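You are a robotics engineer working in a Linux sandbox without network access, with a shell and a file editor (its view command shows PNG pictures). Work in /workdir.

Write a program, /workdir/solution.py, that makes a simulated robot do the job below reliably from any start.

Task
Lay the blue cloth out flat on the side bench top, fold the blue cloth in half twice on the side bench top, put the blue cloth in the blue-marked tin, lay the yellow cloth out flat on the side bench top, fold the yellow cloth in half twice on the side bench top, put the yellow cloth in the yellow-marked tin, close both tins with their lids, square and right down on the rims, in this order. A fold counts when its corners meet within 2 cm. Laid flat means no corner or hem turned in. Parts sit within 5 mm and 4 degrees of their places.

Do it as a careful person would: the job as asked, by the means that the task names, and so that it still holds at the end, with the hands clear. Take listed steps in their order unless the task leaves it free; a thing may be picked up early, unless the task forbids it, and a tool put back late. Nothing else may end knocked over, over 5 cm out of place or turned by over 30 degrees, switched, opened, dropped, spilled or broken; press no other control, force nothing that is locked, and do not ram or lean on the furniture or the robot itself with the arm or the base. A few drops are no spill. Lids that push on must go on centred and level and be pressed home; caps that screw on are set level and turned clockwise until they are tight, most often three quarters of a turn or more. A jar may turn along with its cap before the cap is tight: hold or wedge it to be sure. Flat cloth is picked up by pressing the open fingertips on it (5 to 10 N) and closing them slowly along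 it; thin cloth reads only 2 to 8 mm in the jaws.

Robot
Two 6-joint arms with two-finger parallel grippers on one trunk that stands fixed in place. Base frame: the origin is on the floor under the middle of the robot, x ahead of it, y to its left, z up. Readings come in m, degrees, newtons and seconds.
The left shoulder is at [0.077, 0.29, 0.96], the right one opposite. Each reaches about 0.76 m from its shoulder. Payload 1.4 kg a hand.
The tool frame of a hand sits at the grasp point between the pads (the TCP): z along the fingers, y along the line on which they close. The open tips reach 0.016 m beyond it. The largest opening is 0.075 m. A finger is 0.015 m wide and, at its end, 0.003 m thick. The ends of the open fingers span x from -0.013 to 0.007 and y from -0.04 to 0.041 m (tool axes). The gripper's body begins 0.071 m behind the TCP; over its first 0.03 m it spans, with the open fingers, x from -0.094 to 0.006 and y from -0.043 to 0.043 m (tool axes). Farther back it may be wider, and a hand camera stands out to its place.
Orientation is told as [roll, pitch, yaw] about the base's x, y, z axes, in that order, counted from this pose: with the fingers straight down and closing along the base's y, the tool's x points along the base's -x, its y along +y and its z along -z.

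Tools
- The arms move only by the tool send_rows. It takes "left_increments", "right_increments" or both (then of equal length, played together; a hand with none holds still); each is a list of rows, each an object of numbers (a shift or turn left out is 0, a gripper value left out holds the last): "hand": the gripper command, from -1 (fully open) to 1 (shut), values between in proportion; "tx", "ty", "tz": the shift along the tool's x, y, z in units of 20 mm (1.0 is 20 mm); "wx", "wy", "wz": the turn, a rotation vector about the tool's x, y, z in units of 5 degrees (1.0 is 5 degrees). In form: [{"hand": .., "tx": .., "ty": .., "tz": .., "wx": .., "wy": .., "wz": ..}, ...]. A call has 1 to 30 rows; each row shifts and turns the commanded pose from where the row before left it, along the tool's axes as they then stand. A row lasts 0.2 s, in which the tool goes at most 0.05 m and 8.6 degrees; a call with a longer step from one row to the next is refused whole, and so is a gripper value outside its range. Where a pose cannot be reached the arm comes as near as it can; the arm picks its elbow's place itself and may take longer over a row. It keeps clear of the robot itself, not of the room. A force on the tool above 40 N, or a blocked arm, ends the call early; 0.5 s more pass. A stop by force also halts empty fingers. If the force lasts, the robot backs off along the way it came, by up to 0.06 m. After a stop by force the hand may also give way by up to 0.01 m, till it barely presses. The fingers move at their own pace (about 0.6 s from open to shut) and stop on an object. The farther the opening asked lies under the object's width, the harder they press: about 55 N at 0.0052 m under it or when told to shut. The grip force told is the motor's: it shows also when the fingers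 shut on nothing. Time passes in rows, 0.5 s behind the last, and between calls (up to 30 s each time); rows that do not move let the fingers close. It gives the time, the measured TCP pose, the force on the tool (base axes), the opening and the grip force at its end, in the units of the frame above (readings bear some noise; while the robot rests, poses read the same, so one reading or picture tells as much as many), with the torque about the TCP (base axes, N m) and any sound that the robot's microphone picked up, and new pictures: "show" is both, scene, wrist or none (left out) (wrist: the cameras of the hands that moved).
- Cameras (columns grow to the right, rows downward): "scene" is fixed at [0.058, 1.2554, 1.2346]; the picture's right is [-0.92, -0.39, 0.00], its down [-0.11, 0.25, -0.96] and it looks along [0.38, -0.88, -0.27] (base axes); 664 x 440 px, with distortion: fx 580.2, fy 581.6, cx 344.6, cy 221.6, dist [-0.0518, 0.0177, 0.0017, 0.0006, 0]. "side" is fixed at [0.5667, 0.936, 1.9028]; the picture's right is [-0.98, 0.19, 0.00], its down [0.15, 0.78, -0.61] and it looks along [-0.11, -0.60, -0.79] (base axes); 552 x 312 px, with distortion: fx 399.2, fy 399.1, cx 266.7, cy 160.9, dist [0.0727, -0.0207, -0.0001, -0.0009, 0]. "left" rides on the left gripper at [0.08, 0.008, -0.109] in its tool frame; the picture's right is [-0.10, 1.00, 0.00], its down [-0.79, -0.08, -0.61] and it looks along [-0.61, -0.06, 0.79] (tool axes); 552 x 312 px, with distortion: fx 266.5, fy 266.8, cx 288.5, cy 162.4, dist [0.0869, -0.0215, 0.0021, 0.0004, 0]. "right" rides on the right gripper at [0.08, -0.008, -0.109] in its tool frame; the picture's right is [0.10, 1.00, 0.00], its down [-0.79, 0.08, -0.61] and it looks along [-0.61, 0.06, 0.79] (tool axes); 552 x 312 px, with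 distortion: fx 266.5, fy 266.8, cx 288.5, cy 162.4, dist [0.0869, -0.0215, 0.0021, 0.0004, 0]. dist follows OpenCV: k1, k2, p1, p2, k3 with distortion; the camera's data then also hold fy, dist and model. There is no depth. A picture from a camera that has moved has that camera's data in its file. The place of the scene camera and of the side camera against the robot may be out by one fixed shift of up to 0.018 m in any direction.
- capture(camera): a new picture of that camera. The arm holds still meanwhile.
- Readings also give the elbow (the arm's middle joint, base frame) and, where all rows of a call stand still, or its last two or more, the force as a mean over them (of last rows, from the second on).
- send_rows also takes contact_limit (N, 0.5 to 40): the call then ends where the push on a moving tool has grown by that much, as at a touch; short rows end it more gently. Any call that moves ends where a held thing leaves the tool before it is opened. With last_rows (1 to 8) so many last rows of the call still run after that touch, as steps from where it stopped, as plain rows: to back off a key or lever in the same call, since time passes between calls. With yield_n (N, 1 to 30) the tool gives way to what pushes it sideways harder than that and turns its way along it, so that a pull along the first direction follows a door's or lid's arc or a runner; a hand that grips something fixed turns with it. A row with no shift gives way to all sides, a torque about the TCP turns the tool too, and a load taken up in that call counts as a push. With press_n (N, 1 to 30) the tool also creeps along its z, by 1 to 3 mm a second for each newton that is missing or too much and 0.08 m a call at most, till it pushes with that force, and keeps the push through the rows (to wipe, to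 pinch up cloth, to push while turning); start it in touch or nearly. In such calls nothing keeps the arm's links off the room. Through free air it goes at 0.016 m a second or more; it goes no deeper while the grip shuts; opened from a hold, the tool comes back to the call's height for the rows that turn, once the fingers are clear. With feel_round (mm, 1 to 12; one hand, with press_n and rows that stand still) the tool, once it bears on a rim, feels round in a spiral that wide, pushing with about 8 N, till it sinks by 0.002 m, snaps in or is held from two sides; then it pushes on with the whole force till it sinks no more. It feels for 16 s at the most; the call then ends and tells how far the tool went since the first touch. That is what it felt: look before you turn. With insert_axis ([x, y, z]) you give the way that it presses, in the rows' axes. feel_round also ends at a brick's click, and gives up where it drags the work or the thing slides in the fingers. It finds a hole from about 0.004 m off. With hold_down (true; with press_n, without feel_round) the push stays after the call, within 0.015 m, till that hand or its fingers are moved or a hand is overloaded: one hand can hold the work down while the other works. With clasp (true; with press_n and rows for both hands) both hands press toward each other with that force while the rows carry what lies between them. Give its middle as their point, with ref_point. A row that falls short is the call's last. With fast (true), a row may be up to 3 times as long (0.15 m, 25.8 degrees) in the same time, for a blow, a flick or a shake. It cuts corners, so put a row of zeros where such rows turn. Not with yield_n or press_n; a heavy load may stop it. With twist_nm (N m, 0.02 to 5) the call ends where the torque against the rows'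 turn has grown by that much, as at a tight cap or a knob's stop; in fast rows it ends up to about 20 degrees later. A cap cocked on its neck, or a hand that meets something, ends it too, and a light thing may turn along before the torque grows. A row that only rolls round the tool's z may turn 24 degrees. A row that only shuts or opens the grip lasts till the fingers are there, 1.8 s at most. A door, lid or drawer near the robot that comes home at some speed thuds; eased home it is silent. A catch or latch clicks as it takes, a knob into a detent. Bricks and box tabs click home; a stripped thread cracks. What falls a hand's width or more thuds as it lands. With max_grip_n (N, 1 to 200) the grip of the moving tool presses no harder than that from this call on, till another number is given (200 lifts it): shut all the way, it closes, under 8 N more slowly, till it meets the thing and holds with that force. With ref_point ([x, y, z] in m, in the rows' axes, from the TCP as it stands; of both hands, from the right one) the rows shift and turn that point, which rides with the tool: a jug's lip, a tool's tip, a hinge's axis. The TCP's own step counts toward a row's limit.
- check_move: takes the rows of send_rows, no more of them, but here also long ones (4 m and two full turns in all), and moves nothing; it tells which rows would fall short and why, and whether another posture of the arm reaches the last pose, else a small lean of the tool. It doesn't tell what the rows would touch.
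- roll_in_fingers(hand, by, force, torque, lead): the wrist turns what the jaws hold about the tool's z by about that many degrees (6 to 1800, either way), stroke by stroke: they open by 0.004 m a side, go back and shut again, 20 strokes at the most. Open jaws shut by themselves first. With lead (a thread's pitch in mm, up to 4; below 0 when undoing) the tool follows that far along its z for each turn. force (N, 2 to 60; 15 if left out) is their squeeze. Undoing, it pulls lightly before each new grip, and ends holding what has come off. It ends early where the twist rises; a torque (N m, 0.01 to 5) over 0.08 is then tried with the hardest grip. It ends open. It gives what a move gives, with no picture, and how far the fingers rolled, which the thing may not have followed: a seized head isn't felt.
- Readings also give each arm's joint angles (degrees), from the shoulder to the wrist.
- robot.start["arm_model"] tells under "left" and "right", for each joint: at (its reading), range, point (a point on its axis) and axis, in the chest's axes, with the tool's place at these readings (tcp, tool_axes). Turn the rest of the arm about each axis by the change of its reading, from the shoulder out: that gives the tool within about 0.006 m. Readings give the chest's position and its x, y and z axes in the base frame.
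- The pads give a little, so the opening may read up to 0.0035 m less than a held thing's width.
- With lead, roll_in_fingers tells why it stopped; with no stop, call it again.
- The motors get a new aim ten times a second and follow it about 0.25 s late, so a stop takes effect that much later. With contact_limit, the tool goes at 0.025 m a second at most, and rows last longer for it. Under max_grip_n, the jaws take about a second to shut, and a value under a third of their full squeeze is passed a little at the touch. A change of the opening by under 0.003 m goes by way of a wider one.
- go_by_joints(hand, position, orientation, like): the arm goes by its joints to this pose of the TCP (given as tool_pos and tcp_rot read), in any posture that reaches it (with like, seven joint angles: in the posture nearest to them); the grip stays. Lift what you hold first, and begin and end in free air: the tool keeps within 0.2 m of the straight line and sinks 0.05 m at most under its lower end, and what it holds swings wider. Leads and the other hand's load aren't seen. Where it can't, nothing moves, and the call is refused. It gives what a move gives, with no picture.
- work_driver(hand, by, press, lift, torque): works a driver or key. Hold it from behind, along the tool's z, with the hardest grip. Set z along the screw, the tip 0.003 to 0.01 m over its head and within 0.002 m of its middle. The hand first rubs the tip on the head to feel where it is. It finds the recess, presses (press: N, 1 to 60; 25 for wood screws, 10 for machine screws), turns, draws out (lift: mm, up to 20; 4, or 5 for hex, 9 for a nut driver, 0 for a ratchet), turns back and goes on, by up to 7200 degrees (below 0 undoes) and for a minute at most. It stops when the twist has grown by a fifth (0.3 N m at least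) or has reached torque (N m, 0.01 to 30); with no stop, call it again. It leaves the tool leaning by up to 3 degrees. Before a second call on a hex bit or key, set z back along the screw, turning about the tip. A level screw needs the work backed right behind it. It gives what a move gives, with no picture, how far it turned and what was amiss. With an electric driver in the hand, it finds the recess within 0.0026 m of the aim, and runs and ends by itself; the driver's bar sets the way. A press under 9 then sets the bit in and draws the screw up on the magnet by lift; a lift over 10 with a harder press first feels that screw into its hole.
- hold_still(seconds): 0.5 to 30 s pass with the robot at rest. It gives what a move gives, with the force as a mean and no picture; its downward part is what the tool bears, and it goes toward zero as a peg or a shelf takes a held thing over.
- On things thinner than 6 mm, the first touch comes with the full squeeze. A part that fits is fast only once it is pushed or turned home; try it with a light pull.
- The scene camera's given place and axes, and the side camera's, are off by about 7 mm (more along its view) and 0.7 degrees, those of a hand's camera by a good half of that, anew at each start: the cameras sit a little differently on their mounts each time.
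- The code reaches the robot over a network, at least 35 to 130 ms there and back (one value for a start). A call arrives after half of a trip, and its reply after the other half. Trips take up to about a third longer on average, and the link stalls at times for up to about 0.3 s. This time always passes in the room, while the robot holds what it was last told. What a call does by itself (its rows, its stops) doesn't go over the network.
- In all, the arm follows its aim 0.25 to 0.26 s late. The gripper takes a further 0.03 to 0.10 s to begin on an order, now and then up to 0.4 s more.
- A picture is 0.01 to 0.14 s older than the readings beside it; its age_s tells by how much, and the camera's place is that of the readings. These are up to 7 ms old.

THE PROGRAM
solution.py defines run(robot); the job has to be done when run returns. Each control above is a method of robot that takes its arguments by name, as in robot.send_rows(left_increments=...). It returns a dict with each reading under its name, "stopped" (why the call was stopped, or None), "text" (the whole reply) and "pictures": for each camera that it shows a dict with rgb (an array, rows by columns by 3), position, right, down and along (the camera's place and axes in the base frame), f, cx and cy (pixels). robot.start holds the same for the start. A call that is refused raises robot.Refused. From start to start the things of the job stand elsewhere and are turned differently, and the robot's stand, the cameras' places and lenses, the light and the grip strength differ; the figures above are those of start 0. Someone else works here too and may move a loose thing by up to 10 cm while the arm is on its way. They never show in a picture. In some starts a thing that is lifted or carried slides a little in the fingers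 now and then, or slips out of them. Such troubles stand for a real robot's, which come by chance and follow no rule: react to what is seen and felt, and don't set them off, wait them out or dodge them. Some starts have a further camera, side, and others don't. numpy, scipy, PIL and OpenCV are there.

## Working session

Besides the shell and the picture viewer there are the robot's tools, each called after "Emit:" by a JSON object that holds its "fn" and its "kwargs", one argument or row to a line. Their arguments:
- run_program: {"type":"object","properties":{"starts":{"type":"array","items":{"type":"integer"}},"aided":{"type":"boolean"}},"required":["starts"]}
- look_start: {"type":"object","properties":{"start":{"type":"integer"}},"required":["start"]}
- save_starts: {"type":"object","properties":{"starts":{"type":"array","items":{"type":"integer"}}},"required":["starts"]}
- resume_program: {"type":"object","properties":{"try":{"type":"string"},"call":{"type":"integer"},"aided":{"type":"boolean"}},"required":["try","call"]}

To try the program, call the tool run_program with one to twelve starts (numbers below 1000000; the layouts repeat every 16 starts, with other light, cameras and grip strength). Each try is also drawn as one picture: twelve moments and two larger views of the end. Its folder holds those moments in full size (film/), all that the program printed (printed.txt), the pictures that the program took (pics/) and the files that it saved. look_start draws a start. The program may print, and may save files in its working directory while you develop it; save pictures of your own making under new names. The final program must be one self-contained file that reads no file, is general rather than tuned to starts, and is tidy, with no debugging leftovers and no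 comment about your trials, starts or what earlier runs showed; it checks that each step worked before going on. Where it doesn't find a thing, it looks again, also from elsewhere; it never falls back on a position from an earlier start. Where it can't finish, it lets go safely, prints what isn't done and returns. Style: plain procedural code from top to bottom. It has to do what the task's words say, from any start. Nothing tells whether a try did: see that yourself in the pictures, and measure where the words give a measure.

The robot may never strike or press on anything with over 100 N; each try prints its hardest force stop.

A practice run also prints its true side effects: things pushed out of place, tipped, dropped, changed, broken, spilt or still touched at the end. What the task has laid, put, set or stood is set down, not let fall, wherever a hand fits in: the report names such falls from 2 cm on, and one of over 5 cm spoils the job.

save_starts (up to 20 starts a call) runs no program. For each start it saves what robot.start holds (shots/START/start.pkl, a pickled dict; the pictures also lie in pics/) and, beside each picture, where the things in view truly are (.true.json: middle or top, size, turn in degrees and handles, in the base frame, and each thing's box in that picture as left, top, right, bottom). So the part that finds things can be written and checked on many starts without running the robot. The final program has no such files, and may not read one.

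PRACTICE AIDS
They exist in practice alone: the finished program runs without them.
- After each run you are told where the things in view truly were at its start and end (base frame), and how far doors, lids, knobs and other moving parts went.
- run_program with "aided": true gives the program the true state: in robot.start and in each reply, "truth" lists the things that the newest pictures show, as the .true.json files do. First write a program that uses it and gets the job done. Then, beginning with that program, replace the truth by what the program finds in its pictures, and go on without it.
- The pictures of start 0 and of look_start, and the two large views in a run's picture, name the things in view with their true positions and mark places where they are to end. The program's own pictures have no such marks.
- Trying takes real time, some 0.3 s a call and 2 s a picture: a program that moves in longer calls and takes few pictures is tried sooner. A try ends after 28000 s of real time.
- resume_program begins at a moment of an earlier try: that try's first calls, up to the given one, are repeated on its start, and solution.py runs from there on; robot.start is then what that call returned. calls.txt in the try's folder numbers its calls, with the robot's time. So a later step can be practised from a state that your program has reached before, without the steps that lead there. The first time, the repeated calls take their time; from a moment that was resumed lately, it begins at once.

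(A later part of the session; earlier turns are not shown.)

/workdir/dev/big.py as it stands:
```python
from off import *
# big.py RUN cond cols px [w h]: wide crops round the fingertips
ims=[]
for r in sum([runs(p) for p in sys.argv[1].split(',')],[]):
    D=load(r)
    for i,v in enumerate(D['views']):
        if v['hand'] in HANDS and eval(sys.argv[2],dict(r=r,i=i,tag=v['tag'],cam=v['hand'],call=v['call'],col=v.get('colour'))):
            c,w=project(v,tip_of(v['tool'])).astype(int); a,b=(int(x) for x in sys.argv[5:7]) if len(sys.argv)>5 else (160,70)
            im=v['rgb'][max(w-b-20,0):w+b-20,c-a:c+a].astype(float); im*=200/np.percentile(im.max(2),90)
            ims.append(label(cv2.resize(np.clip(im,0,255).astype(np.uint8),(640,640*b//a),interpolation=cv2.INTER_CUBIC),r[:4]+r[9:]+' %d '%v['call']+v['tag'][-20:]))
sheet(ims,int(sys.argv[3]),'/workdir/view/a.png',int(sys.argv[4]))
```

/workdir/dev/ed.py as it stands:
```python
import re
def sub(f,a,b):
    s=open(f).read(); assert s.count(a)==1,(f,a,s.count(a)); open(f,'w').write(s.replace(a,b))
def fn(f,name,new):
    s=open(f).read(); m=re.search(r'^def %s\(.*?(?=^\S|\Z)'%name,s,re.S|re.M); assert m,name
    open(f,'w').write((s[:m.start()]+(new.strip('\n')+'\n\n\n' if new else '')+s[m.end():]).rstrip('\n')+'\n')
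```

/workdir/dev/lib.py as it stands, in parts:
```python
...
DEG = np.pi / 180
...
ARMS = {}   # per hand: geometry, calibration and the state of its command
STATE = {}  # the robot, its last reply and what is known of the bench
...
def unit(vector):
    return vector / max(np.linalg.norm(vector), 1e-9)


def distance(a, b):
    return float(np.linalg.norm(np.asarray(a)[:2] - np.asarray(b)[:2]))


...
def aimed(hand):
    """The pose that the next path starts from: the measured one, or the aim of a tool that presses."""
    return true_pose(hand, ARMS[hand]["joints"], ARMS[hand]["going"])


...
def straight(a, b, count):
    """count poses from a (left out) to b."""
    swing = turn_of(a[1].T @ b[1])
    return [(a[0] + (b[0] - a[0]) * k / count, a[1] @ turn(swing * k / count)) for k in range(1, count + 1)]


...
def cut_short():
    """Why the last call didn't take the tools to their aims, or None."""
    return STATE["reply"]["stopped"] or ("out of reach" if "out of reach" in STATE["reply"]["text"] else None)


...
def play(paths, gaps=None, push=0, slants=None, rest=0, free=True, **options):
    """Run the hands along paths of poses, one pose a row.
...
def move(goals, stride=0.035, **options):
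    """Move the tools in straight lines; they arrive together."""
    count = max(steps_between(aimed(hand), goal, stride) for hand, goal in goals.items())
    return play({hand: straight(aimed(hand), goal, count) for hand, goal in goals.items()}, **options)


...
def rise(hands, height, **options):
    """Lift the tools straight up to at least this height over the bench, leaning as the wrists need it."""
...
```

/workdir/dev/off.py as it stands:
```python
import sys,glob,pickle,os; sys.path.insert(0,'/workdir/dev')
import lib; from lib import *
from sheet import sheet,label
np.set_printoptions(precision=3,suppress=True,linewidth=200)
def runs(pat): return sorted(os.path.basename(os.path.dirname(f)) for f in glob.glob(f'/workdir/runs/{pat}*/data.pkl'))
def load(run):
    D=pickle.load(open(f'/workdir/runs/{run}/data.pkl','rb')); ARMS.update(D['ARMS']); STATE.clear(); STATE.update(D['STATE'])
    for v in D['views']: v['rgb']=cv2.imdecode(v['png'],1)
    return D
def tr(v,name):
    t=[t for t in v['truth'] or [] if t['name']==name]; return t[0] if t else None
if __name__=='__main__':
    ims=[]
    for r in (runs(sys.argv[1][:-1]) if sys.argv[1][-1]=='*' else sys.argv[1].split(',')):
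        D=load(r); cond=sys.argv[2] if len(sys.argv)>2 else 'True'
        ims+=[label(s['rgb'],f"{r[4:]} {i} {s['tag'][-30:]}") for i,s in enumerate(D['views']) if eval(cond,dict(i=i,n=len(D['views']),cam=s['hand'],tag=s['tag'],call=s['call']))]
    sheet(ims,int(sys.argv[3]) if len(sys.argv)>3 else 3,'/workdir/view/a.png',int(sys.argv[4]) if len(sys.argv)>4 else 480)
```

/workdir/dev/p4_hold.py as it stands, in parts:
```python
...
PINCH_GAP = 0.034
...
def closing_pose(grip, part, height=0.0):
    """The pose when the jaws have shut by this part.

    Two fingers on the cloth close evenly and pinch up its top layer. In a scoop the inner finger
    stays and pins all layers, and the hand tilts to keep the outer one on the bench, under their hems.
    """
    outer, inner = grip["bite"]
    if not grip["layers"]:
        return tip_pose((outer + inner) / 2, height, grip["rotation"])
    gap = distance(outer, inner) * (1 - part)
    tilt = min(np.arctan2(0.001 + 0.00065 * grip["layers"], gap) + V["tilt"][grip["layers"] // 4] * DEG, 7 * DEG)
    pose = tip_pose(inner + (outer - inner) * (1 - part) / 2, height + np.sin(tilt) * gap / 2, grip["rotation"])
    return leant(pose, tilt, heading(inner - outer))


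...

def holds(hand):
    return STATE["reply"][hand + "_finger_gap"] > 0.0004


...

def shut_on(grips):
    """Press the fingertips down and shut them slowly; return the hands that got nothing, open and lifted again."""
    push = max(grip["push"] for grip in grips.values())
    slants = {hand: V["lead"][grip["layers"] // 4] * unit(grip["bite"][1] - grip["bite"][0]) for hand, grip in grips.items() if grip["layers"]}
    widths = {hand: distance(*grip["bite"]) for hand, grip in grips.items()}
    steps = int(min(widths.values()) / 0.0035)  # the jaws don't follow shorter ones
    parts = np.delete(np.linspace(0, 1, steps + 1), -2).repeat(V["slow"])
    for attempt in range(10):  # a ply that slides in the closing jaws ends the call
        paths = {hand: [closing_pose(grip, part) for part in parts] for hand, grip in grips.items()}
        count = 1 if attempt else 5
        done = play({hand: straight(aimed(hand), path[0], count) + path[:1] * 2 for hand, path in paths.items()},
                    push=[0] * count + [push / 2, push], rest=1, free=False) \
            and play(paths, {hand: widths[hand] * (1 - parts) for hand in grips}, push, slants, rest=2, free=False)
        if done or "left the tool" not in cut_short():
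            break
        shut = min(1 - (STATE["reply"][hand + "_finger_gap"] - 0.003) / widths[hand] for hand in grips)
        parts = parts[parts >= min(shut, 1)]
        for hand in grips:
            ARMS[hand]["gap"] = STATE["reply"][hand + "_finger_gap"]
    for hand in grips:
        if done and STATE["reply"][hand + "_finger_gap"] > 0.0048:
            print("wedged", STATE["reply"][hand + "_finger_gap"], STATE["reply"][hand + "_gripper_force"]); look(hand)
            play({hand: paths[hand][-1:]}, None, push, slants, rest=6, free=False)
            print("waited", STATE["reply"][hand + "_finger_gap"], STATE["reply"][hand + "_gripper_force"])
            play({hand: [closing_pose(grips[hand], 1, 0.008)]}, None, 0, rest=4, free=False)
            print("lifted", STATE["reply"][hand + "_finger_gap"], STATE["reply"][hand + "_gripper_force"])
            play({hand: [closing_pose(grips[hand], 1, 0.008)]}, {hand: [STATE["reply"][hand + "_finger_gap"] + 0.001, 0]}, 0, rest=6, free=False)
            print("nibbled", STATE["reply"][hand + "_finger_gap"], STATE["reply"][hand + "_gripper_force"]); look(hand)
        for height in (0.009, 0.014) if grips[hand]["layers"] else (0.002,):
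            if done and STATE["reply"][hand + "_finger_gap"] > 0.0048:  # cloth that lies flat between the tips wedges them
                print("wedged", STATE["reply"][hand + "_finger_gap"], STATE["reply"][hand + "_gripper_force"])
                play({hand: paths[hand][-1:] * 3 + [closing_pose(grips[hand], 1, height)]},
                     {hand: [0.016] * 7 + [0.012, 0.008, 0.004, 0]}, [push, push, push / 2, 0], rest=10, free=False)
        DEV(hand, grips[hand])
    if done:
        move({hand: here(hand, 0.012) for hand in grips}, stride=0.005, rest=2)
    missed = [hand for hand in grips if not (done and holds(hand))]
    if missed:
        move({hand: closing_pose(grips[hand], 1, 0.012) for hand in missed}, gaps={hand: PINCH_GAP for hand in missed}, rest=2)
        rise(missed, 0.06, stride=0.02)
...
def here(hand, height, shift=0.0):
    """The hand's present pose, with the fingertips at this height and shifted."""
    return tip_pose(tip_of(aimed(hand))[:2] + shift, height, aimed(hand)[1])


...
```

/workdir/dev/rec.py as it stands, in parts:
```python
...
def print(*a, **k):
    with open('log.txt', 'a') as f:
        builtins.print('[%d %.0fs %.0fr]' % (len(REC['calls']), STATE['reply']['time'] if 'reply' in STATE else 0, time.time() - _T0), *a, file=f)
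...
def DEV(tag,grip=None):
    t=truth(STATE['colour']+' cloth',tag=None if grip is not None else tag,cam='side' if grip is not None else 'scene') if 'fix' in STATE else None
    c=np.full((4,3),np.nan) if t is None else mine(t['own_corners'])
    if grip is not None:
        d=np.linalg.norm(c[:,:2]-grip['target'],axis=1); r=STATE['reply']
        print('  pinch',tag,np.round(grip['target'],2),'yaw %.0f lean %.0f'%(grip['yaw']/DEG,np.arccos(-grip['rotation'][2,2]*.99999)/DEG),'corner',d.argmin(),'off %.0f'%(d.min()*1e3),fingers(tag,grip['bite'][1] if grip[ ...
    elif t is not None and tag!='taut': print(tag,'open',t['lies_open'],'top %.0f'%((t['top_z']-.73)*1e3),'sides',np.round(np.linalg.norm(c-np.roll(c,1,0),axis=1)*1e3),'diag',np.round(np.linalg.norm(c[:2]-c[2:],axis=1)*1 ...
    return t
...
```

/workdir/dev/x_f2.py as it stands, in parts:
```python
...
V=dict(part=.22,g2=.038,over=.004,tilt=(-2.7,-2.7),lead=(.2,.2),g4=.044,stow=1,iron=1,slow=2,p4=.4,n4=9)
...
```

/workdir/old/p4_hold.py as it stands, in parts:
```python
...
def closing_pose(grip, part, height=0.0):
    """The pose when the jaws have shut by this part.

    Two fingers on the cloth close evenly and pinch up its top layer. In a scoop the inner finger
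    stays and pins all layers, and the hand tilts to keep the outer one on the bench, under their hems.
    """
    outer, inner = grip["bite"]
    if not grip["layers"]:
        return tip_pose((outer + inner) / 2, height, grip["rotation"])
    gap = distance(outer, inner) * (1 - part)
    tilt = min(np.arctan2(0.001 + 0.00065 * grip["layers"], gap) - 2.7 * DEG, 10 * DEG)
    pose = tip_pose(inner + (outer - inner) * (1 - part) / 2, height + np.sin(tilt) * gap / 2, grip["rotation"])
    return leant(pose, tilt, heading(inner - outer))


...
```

```bash
cd /workdir/dev; ./F 077 078; python3 big.py '077*,078*' "'shut_on' in tag or 'hanging' in tag or i==len(D['views'])-1 or ('approach' in tag and call>20)".replace 2>/dev/null; python3 big.py '077*,078*' "'shut_on' in tag or 'hanging' in tag or ('approach' in tag and call>20)" 6 310 120 80
```

```text
23:49:33
10 wedged 0.0066 6.0
12 waited 0.0066 5.9
13 lifted 0.0027 51.8
14 nibbled 0.0023 52.0
16   pinch left [ 0.36 -0.08] gap 2.3 tilt 6.8 outer -2,5.9 inner 1,6.2 F -1,-1 T 0.01
18 pinched pairs 7 [337,159,1]+[-5,-1,5] 31 [350,-53,11]+[-5,9,29] top 40 0.45 [361,-44,9]2.3
34 fold2 all 15 at [335,166] [[2,-6,1],[4,4,8],[-5,7,1],[-2,-5,3]] top 24 0.27
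43 drawn all 16 at [336,61] [[2,-6,1],[4,4,7],[-5,8,1],[-1,-5,3]] top 24 0.28 [396,-35,76]0.0
53 extent 2 [124. 132.] fill 0.91
64   pinch right [0.37 0.07] gap 2.3 tilt 7.3 outer -2,-0.2 inner 0,0.1 F -5,8 T 0.05
66 pinched all 25 at [345,53] [[-5,-2,1],[9,-2,22],[-1,8,20],[-4,-3,6]] top 31 0.25 [374,36,10]2.0
69 hang pairs 3 [323,27,1]+[1,-1,3] 16 [356,-51,175]+[-15,5,2] top 178 0.2 [370,-65,159]2.0
72 hangs [((168), (136), (17828))]
75 in all 46 at [334,-269] [[-17,-10,8],[21,7,27],[10,15,23],[-13,-12,14]] top 42 0.26 [374,-277,12]2.0
85 stowed all 44 at [331,-263] [[-15,-17,6],[15,15,9],[11,19,5],[-11,-18,14]] top 42 0.29
85 tin [ 392. -321.]
11   pinch left [ 0.37 -0.08] gap 2.7 tilt 7.3 outer -1,0.3 inner 1,0.6 F -4,9 T 0.04
13 pinched pairs 8 [341,160,1]+[-6,-2,5] 21 [346,-50,6]+[4,-9,19] top 25 0.45 [366,-48,7]2.7
29 fold2 all 12 at [344,168] [[1,1,1],[2,-4,12],[2,0,5],[-4,3,5]] top 18 0.27
37 drawn all 13 at [341,66] [[1,1,1],[1,-5,13],[2,0,5],[-3,3,5]] top 18 0.27 [397,-31,73]0.0
47 extent 2 [122. 123.] fill 0.98
58 wedged 0.0062 6.1
60 waited 0.0062 6.0
61 lifted 0.0027 51.9
62 nibbled 0.0031 51.8
64   pinch right [0.39 0.06] gap 3.1 tilt 7.3 outer -1,6.7 inner 2,7.1 F 0,-1 T -0.03
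66 pinched all 27 at [343,38] [[5,8,23],[-7,-12,36],[-4,-3,35],[5,6,23]] top 38 0.23 [380,21,8]2.7
69 hang all 27 at [341,-51] [[4,10,180],[-5,-14,189],[-3,-5,190],[4,9,177]] top 191 0.1 [380,-60,161]2.7
72 hangs [((80), (118), (8148))]
75 in all 26 at [343,-282] [[5,10,34],[-6,-12,42],[-4,-7,43],[5,8,33]] top 44 0.22 [382,-290,14]2.7
85 stowed all 17 at [341,-252] [[3,3,5],[-3,-6,19],[1,0,12],[-1,4,8]] top 28 0.26
85 tin [ 392. -321.]
```

View /workdir/view/a.png

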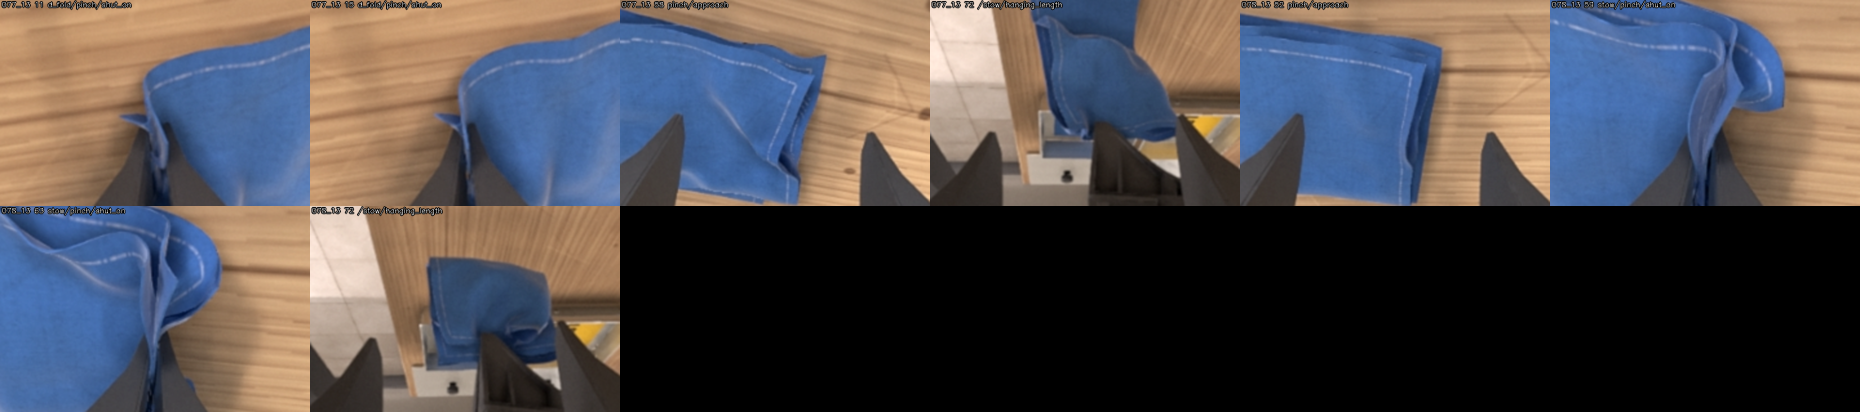

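```bash
cd /workdir/dev; python3 - <<'E'
from ed import *
fn('p4_hold.py','shut_on','''def shut_on(grips):
    """Press the fingertips down and shut them slowly; return the hands that got nothing, open and lifted again."""
    push = max(grip["push"] for grip in grips.values())
    slants = {hand: 0.25 * unit(grip["bite"][1] - grip["bite"][0]) for hand, grip in grips.items() if grip["layers"]}
    widths = {hand: distance(*grip["bite"]) for hand, grip in grips.items()}
    steps = int(min(widths.values()) / 0.0035)  # the jaws don't follow shorter ones
    parts = np.delete(np.linspace(0, 1, steps + 1), -2).repeat(2)
    for attempt in range(10):  # a ply that slides in the closing jaws ends the call
        paths = {hand: [closing_pose(grip, part) for part in parts] for hand, grip in grips.items()}
        count = 1 if attempt else 5
        done = play({hand: straight(aimed(hand), path[0], count) + path[:1] * 2 for hand, path in paths.items()},
                    push=[0] * count + [push / 2, push], rest=1, free=False) \\
            and play(paths, {hand: widths[hand] * (1 - parts) for hand in grips}, push, slants, rest=2, free=False)
        if done or "left the tool" not in cut_short():
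            break
        for hand in grips:
            ARMS[hand]["gap"] = opening(hand)
        parts = parts[parts >= min([1] + [1 - (opening(hand) - 0.003) / widths[hand] for hand in grips])]
    for hand in grips:
        DEV(hand, grips[hand])
    done = done and move({hand: here(hand, 0.01) for hand in grips}, stride=0.005, rest=3)
    for hand, grip in grips.items():
        if done and grip["layers"] and opening(hand) > 0.005:  # cloth that lies flat between the tips wedges them
            print("wedged", opening(hand), STATE["reply"][hand + "_gripper_force"])
            play({hand: paths[hand][-1:] * 5 + [closing_pose(grip, 1, 0.009)]},
                 {hand: [0] * 2 + [0.016] * 7 + [0.012, 0.008, 0.004, 0]}, rest=10, free=False)
    missed = [hand for hand in grips if not (done and holds(hand))]
    if missed:
        move({hand: closing_pose(grips[hand], 1, 0.012) for hand in missed}, gaps={hand: PINCH_GAP for hand in missed}, rest=2)
        rise(missed, 0.06, stride=0.02)
    return missed
''')
sub('p4_hold.py','''def holds(hand):
    return STATE["reply"][hand + "_finger_gap"] > 0.0004''','''def opening(hand):
    return STATE["reply"][hand + "_finger_gap"]


def holds(hand):
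    return opening(hand) > 0.0004''')
sub('p4_hold.py','''+ V["tilt"][grip["layers"] // 4] * DEG''','''- 2.7 * DEG''')
E
python3 ortho.py '067:4,7,9,12,18' 'i<10' 10 190
```

```text
(no output)
```

View /workdir/view/a.png

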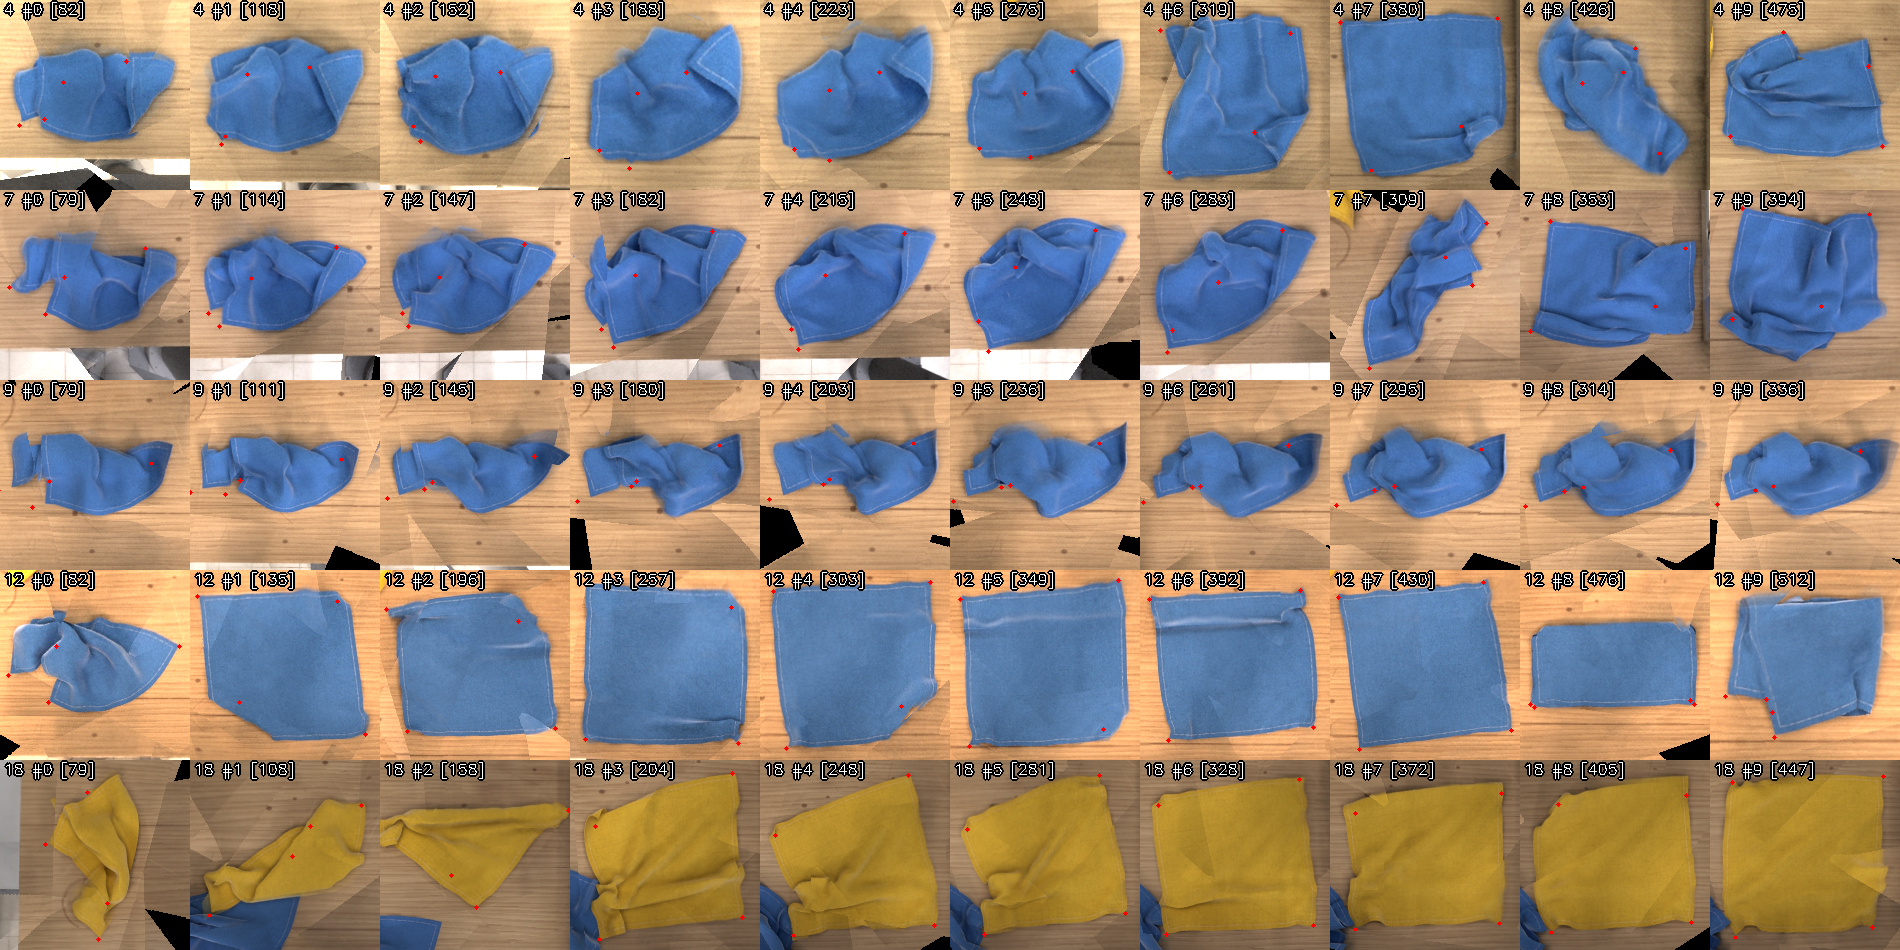

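```bash
cd /workdir/dev; ./M 067 4 7 9 12 18 | grep -v "flat?" | sed 's/top.*diag//' | cut -c1-90 | tr '\n' '|' | sed 's/==/\n/g'; echo; python3 stat1.py '067*' | awk '$5>0.7' | cut -c1-90
```

```text
 067_start4|[83] S 0.3 P 1 cost 12.1 ISNT True True|[119] S 0.3 P -1 cost 10.1 ISNT True True|[153] S 0.29 P 1 cost 14.9 ISNT True True|[189] S 0.28 P -1 cost 11.5 ISNT True True|[224] S 0.29 P 1 cost 14.8 ISNT True True|[276] S 0.31 P -1 cost 14.1|[320] S 0.71 P -1 cost 7.9|[381] S 0.82  [233 288.] z [2 1 8 1.]|[427] S 0.24 P 1 cost 12.2|[476] S 0.56 P -1 cost 3.3|[518] S 0.84  [312 277.] z [2 1 9 1.]|[564] S 0.93  [332 287.] z [ 6 1 13 0.]|
 067_start7|[80] S 0.3 P 1 cost 11.7 ISNT True False|[101] move cut short: out of reach|[115] S 0.33 P -1 cost 14.1 ISNT True True|[148] S 0.35 P 1 cost 16.7|[159] move cut short: out of reach ISNT True True|[183] S 0.35 P -1 cost 14.6 ISNT True True|[216] S 0.37 P -1 cost 19.5 ISNT True True|[249] S 0.4 P 1 cost 24.4 ISNT True True|[284] S 0.34|[310] S 0.32 P -1 cost 7.8|[354] S 0.63 P -1 cost 4.8|[395] S 0.61 P 1 cost 3.2|[440] S 0.92  [337 275.] z [4 1 1 4.]|[473] S 0.92  [335 273.] z [3 1 1 3.]|[516] S 0.91  [342 275.] z [2 1 1 7.]|
 067_start9|[80] S 0.33 P -1 cost 2.0 ISNT True True|[112] S 0.33 P -1 cost 8.3 ISNT True True|[146] S 0.3 P -1 cost 11.5 ISNT True True|[181] S 0.28 P 1 cost 10.9 ISNT True True|[204] S 0.29 P 1 cost 14.1 ISNT True True|[237] S 0.29 P 1 cost 19.0 ISNT True True|[262] S 0.3 P 1 cost 22.0 ISNT True False|[296] S 0.3 P -1 cost 16.1 ISNT True True|[315] S 0.3 P 1 cost 26.2 ISNT True True|[337] S 0.3 P 1 cost 26.7 ISNT True True|[360] S 0.3 P -1 cost 20.6 ISNT True True|[379] S 0.3 P -1 cost 26.3 ISNT True True|[398] S 0.3 P -1 cost 30.9 ISNT True True|[417] S 0.3 P 1 cost 31.5 ISNT True False|[451] S 0.29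 P -1 cost 18.7 ISNT True True|[483] S 0.3 P 1 cost 18.0 ISNT True False|[514] S 0.32 P 1 cost 31.8 ISNT True True|[549] S 0.3 P 1 cost 18.5 ISNT True True|[583] S 0.34 P 1 cost 8.9 ISNT True False|
 067_start12|[83] S 0.44 P -1 cost 2.0|[136] S 0.88  [343 222.] z [1 1 1 1.]|[197] S 0.86  [327 247.] z [ 1 6 1 15.]|[258] S 0.93  [329 293.] z [ 1 1 1 15.]|[304] S 0.91  [332 260.] z [ 5 14 1 12.]|[350] S 0.92  [332 289.] z [6 2 1 9.]|[393] S 0.87  [308 321.] z [12 1 1 8.]|[407] stroked ('r', ([ 0.35, -0.06]), 27, ' 17,1.9 F -3,3') ('l', ([0.52, 0.16]), 27, ' 20|[417] stroked ('r', ([ 0.53, -0.05]), 32, ' 1,-1.3 F -5,7 ') ('l', ([0.33, 0.13]), 32, ' 2|[431] S 0.97  [329 345.] z [10 1 1 8.]|[456] hang pairs 27 [288,191,39]+[-26,-1,-7] 5 [262,-38,33]+[3,-4,2] top 153 0.09 [261,190|[461] fold1 pairs 7 [334,188,1]+[-4,-6,0] 9 [341,-52,1]+[-7,-5,0] top 19 0.51|[477] S 0.51|[478] extent 1 [122 245.] fill 0.96|[492] pinched pairs 43 [333,167,1]+[-22,-37,0] 8 [340,-28,1]+[-6,-5,0] top 36 0.42 [377,58|[494] hang all 94 at [356,206] [[8,-6,43],[-3,-4,48],[-36,4,82],[30,5,15]] top 174 0.13 [3|[496] hangs [(np.int64(138), np.int64(132), np.int64(12624))]|[500] fold2 all 65 at [335,117] [[12,-7,2],[-1,-13,3],[-26,-15,1],[16,34,1]] top 30 0.3|[513] S 0.3|[514] extent 2 [137 151.] fill 0.80|[514] extent 1 [137 151.] fill 0.80 P 1 cost 11.2 ISNT True True|[544] S 0.3 P -1 cost 12.8|
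 067_start18|[80] S 0.31|[109] S 0.33 P 1 cost 9.4|[159] S 0.47 P -1 cost 6.1|[205] S 0.7 P -1 cost 5.3|[249] S 0.83  [312 289.] z [16 1 4 11.]|[282] S 0.8  [310 283.] z [10 1 1 11.]|[329] S 0.91  [323 309.] z [ 2 1 11 11.]|[373] S 0.81  [306 277.] z [1 1 1 1.]|[406] S 0.8  [288 266.] z [1 1 1 1.]|[448] S 0.93  [330 303.] z [1 1 1 5.]|[490] S 0.93  [333 306.] z [ 2 1 1 12.]|[502] stroked ('r', ([ 0.29, -0.06]), 30, ' 20,2.2 F -3,2') ('l', ([0.49, 0.13]), 30, ' 25|[514] stroked ('r', ([ 0.49, -0.08]), 20, ' 13,-2.6 F -3,3') ('l', ([0.28, 0.13]), 20, ' 7|[528] S 0.98  [341 331.] z [ 2 1 1 11.]|
12 135 w-1 2. 0.88 b 11>13 | b 30>6 | H30 4>6 | H13 6>16
12 196 w1 6. 0.86 H11 13>9 | H4 6>22^ | b 6>4 | b 16>8^
12 257 w-1 4. 0.93 b 9>8 | b 22>9 | H9 4>6 | H12 8>5^
12 303 w1 5. 0.91 H14 8>3^ | b 9>11^ | b 6>11 | H10 5>7^
12 349 w1 3. 0.92 H22 3>5^ | b 11>11 | b 11>7 | H14 7>5^
12 392 w1 3. 0.87 H14 5>1^ | b 11>7 | b 7>9 | H17 5>7^
13 208 w1 1. 0.86 H17 8>8^ | H14 2>6 | b 1>2 | b 5>7^
13 253 w1 3. 0.79 H11 8>6 | H13 6>6 | b 2>2 | b 7>6^
13 295 w-1 4. 0.93 b 6>6^ | b 6>5 | H27 2>1 | H20 6>3^
14 280 w1 1. 0.75 H31 5>1 | b 8>5 | H11 7>8 | b 32>74
14 324 w-1 2. 0.92 b 1>3 | H3 5>12 | H20 8>7 | b 74>7
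14 370 w1 3. 0.91 H12 3>2 | b 12>0 | b 7>9 | H23 7>7
14 446 w-1 2. 0.90 b 4>0^ | H4 4>7 | H13 8>9 | b 15>5
14 489 w-1 5. 0.96 b 0>2 | H26 7>8 | H19 9>7 | b 5>1
14 532 w-1 4. 0.97 b 2>3 | H34 8>6 | H5 7>7 | b 1>5
15 285 w-1 9. 0.72 b 8>2^ | H55 25>6^ | H13 2>5 | b 6>2^
15 330 w1 2. 0.92 H24 2>5 | b 6>5^ | b 5>4 | H18 2>1^
16 246 w-1 4. 0.75 b 27>22 | H26 4>4 | H15 2>2 | b 1>0^
16 288 w-1 4. 0.74 b 22>7 | H29 4>3 | H25 2>4 | b 0>1^
16 329 w-1 4. 0.88 b 7>5^ | H24 3>1 | H18 4>7 | b 1>0^
16 403 w-1 5. 0.92 b 5>4^ | H24 2>3 | H23 4>1 | b 2>1^
16 478 w-1 6. 0.90 b 5>4^ | H23 1>2 | H28 1>2 | b 1>1^
18 248 w-1 5. 0.83 H9 6>8^ | H16 0>1 | b 0>2^ | b 11>5^
18 328 w-1 7. 0.91 H29 4>5 | H20 0>2 | b 4>4^ | b 5>5^
18 372 w-1 1. 0.81 H31 5>5 | H19 2>2 | b 4>6 | b 5>17
18 447 w-1 6. 0.93 H23 4>5 | H17 0>2 | b 3>3 | b 4>3^
18 489 w-1 4. 0.93 H24 5>4 | H17 2>3 | b 3>6 | b 3>1^
19 327 w1 1. 0.95 b 2>5^ | b 20>1 | H22 0>2 | H20 4>3
19 400 w-1 4. 0.93 H18 5>10^ | H18 1>2 | b 3>2 | b 6>5
21 353 w-1 9. 0.87 b 4>4^ | H35 2>1^ | H13 0>5^ | b 57>3
21 395 w-1 3. 0.89 b 4>2^ | H21 1>1^ | H21 5>9 | b 3>2
21 436 w-1 3. 0.92 b 2>1^ | H21 1>2^ | H15 9>6 | b 2>3
21 477 w-1 3. 0.89 b 1>3^ | H23 2>2^ | H23 6>5 | b 3>3
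26 250 w-1 6. 0.71 H10 1>30 | b 3>1 | b 19>16 | H69 5>36
26 375 w-1 5. 0.83 H35 15>7^ | H15 2>1 | b 1>3 | b 33>9^
26 419 w1 5. 0.85 b 7>11^ | b 1>2 | H17 3>5 | H28 9>12^
4 319 w-1 4. 0.71 b 1>9 | b 42>9 | H44 34>50^ | H20 1>1
4 380 w-1 7. 0.82 b 9>6 | b 9>3 | H39 50>33^ | H16 1>1
4 517 w-1 3. 0.84 b 2>7 | b 1>11 | H10 1>12^ | H17 0>1
4 563 w1 7. 0.93 H9 7>0^ | b 11>3 | b 12>6^ | H19 1>6
7 439 w1 3. 0.92 H25 2>2^ | b 42>16 | b 5>6 | H21 4>5^
7 515 w-1 4. 0.91 b 2>4 | H30 9>21 | H20 6>7 | b 6>4^
```

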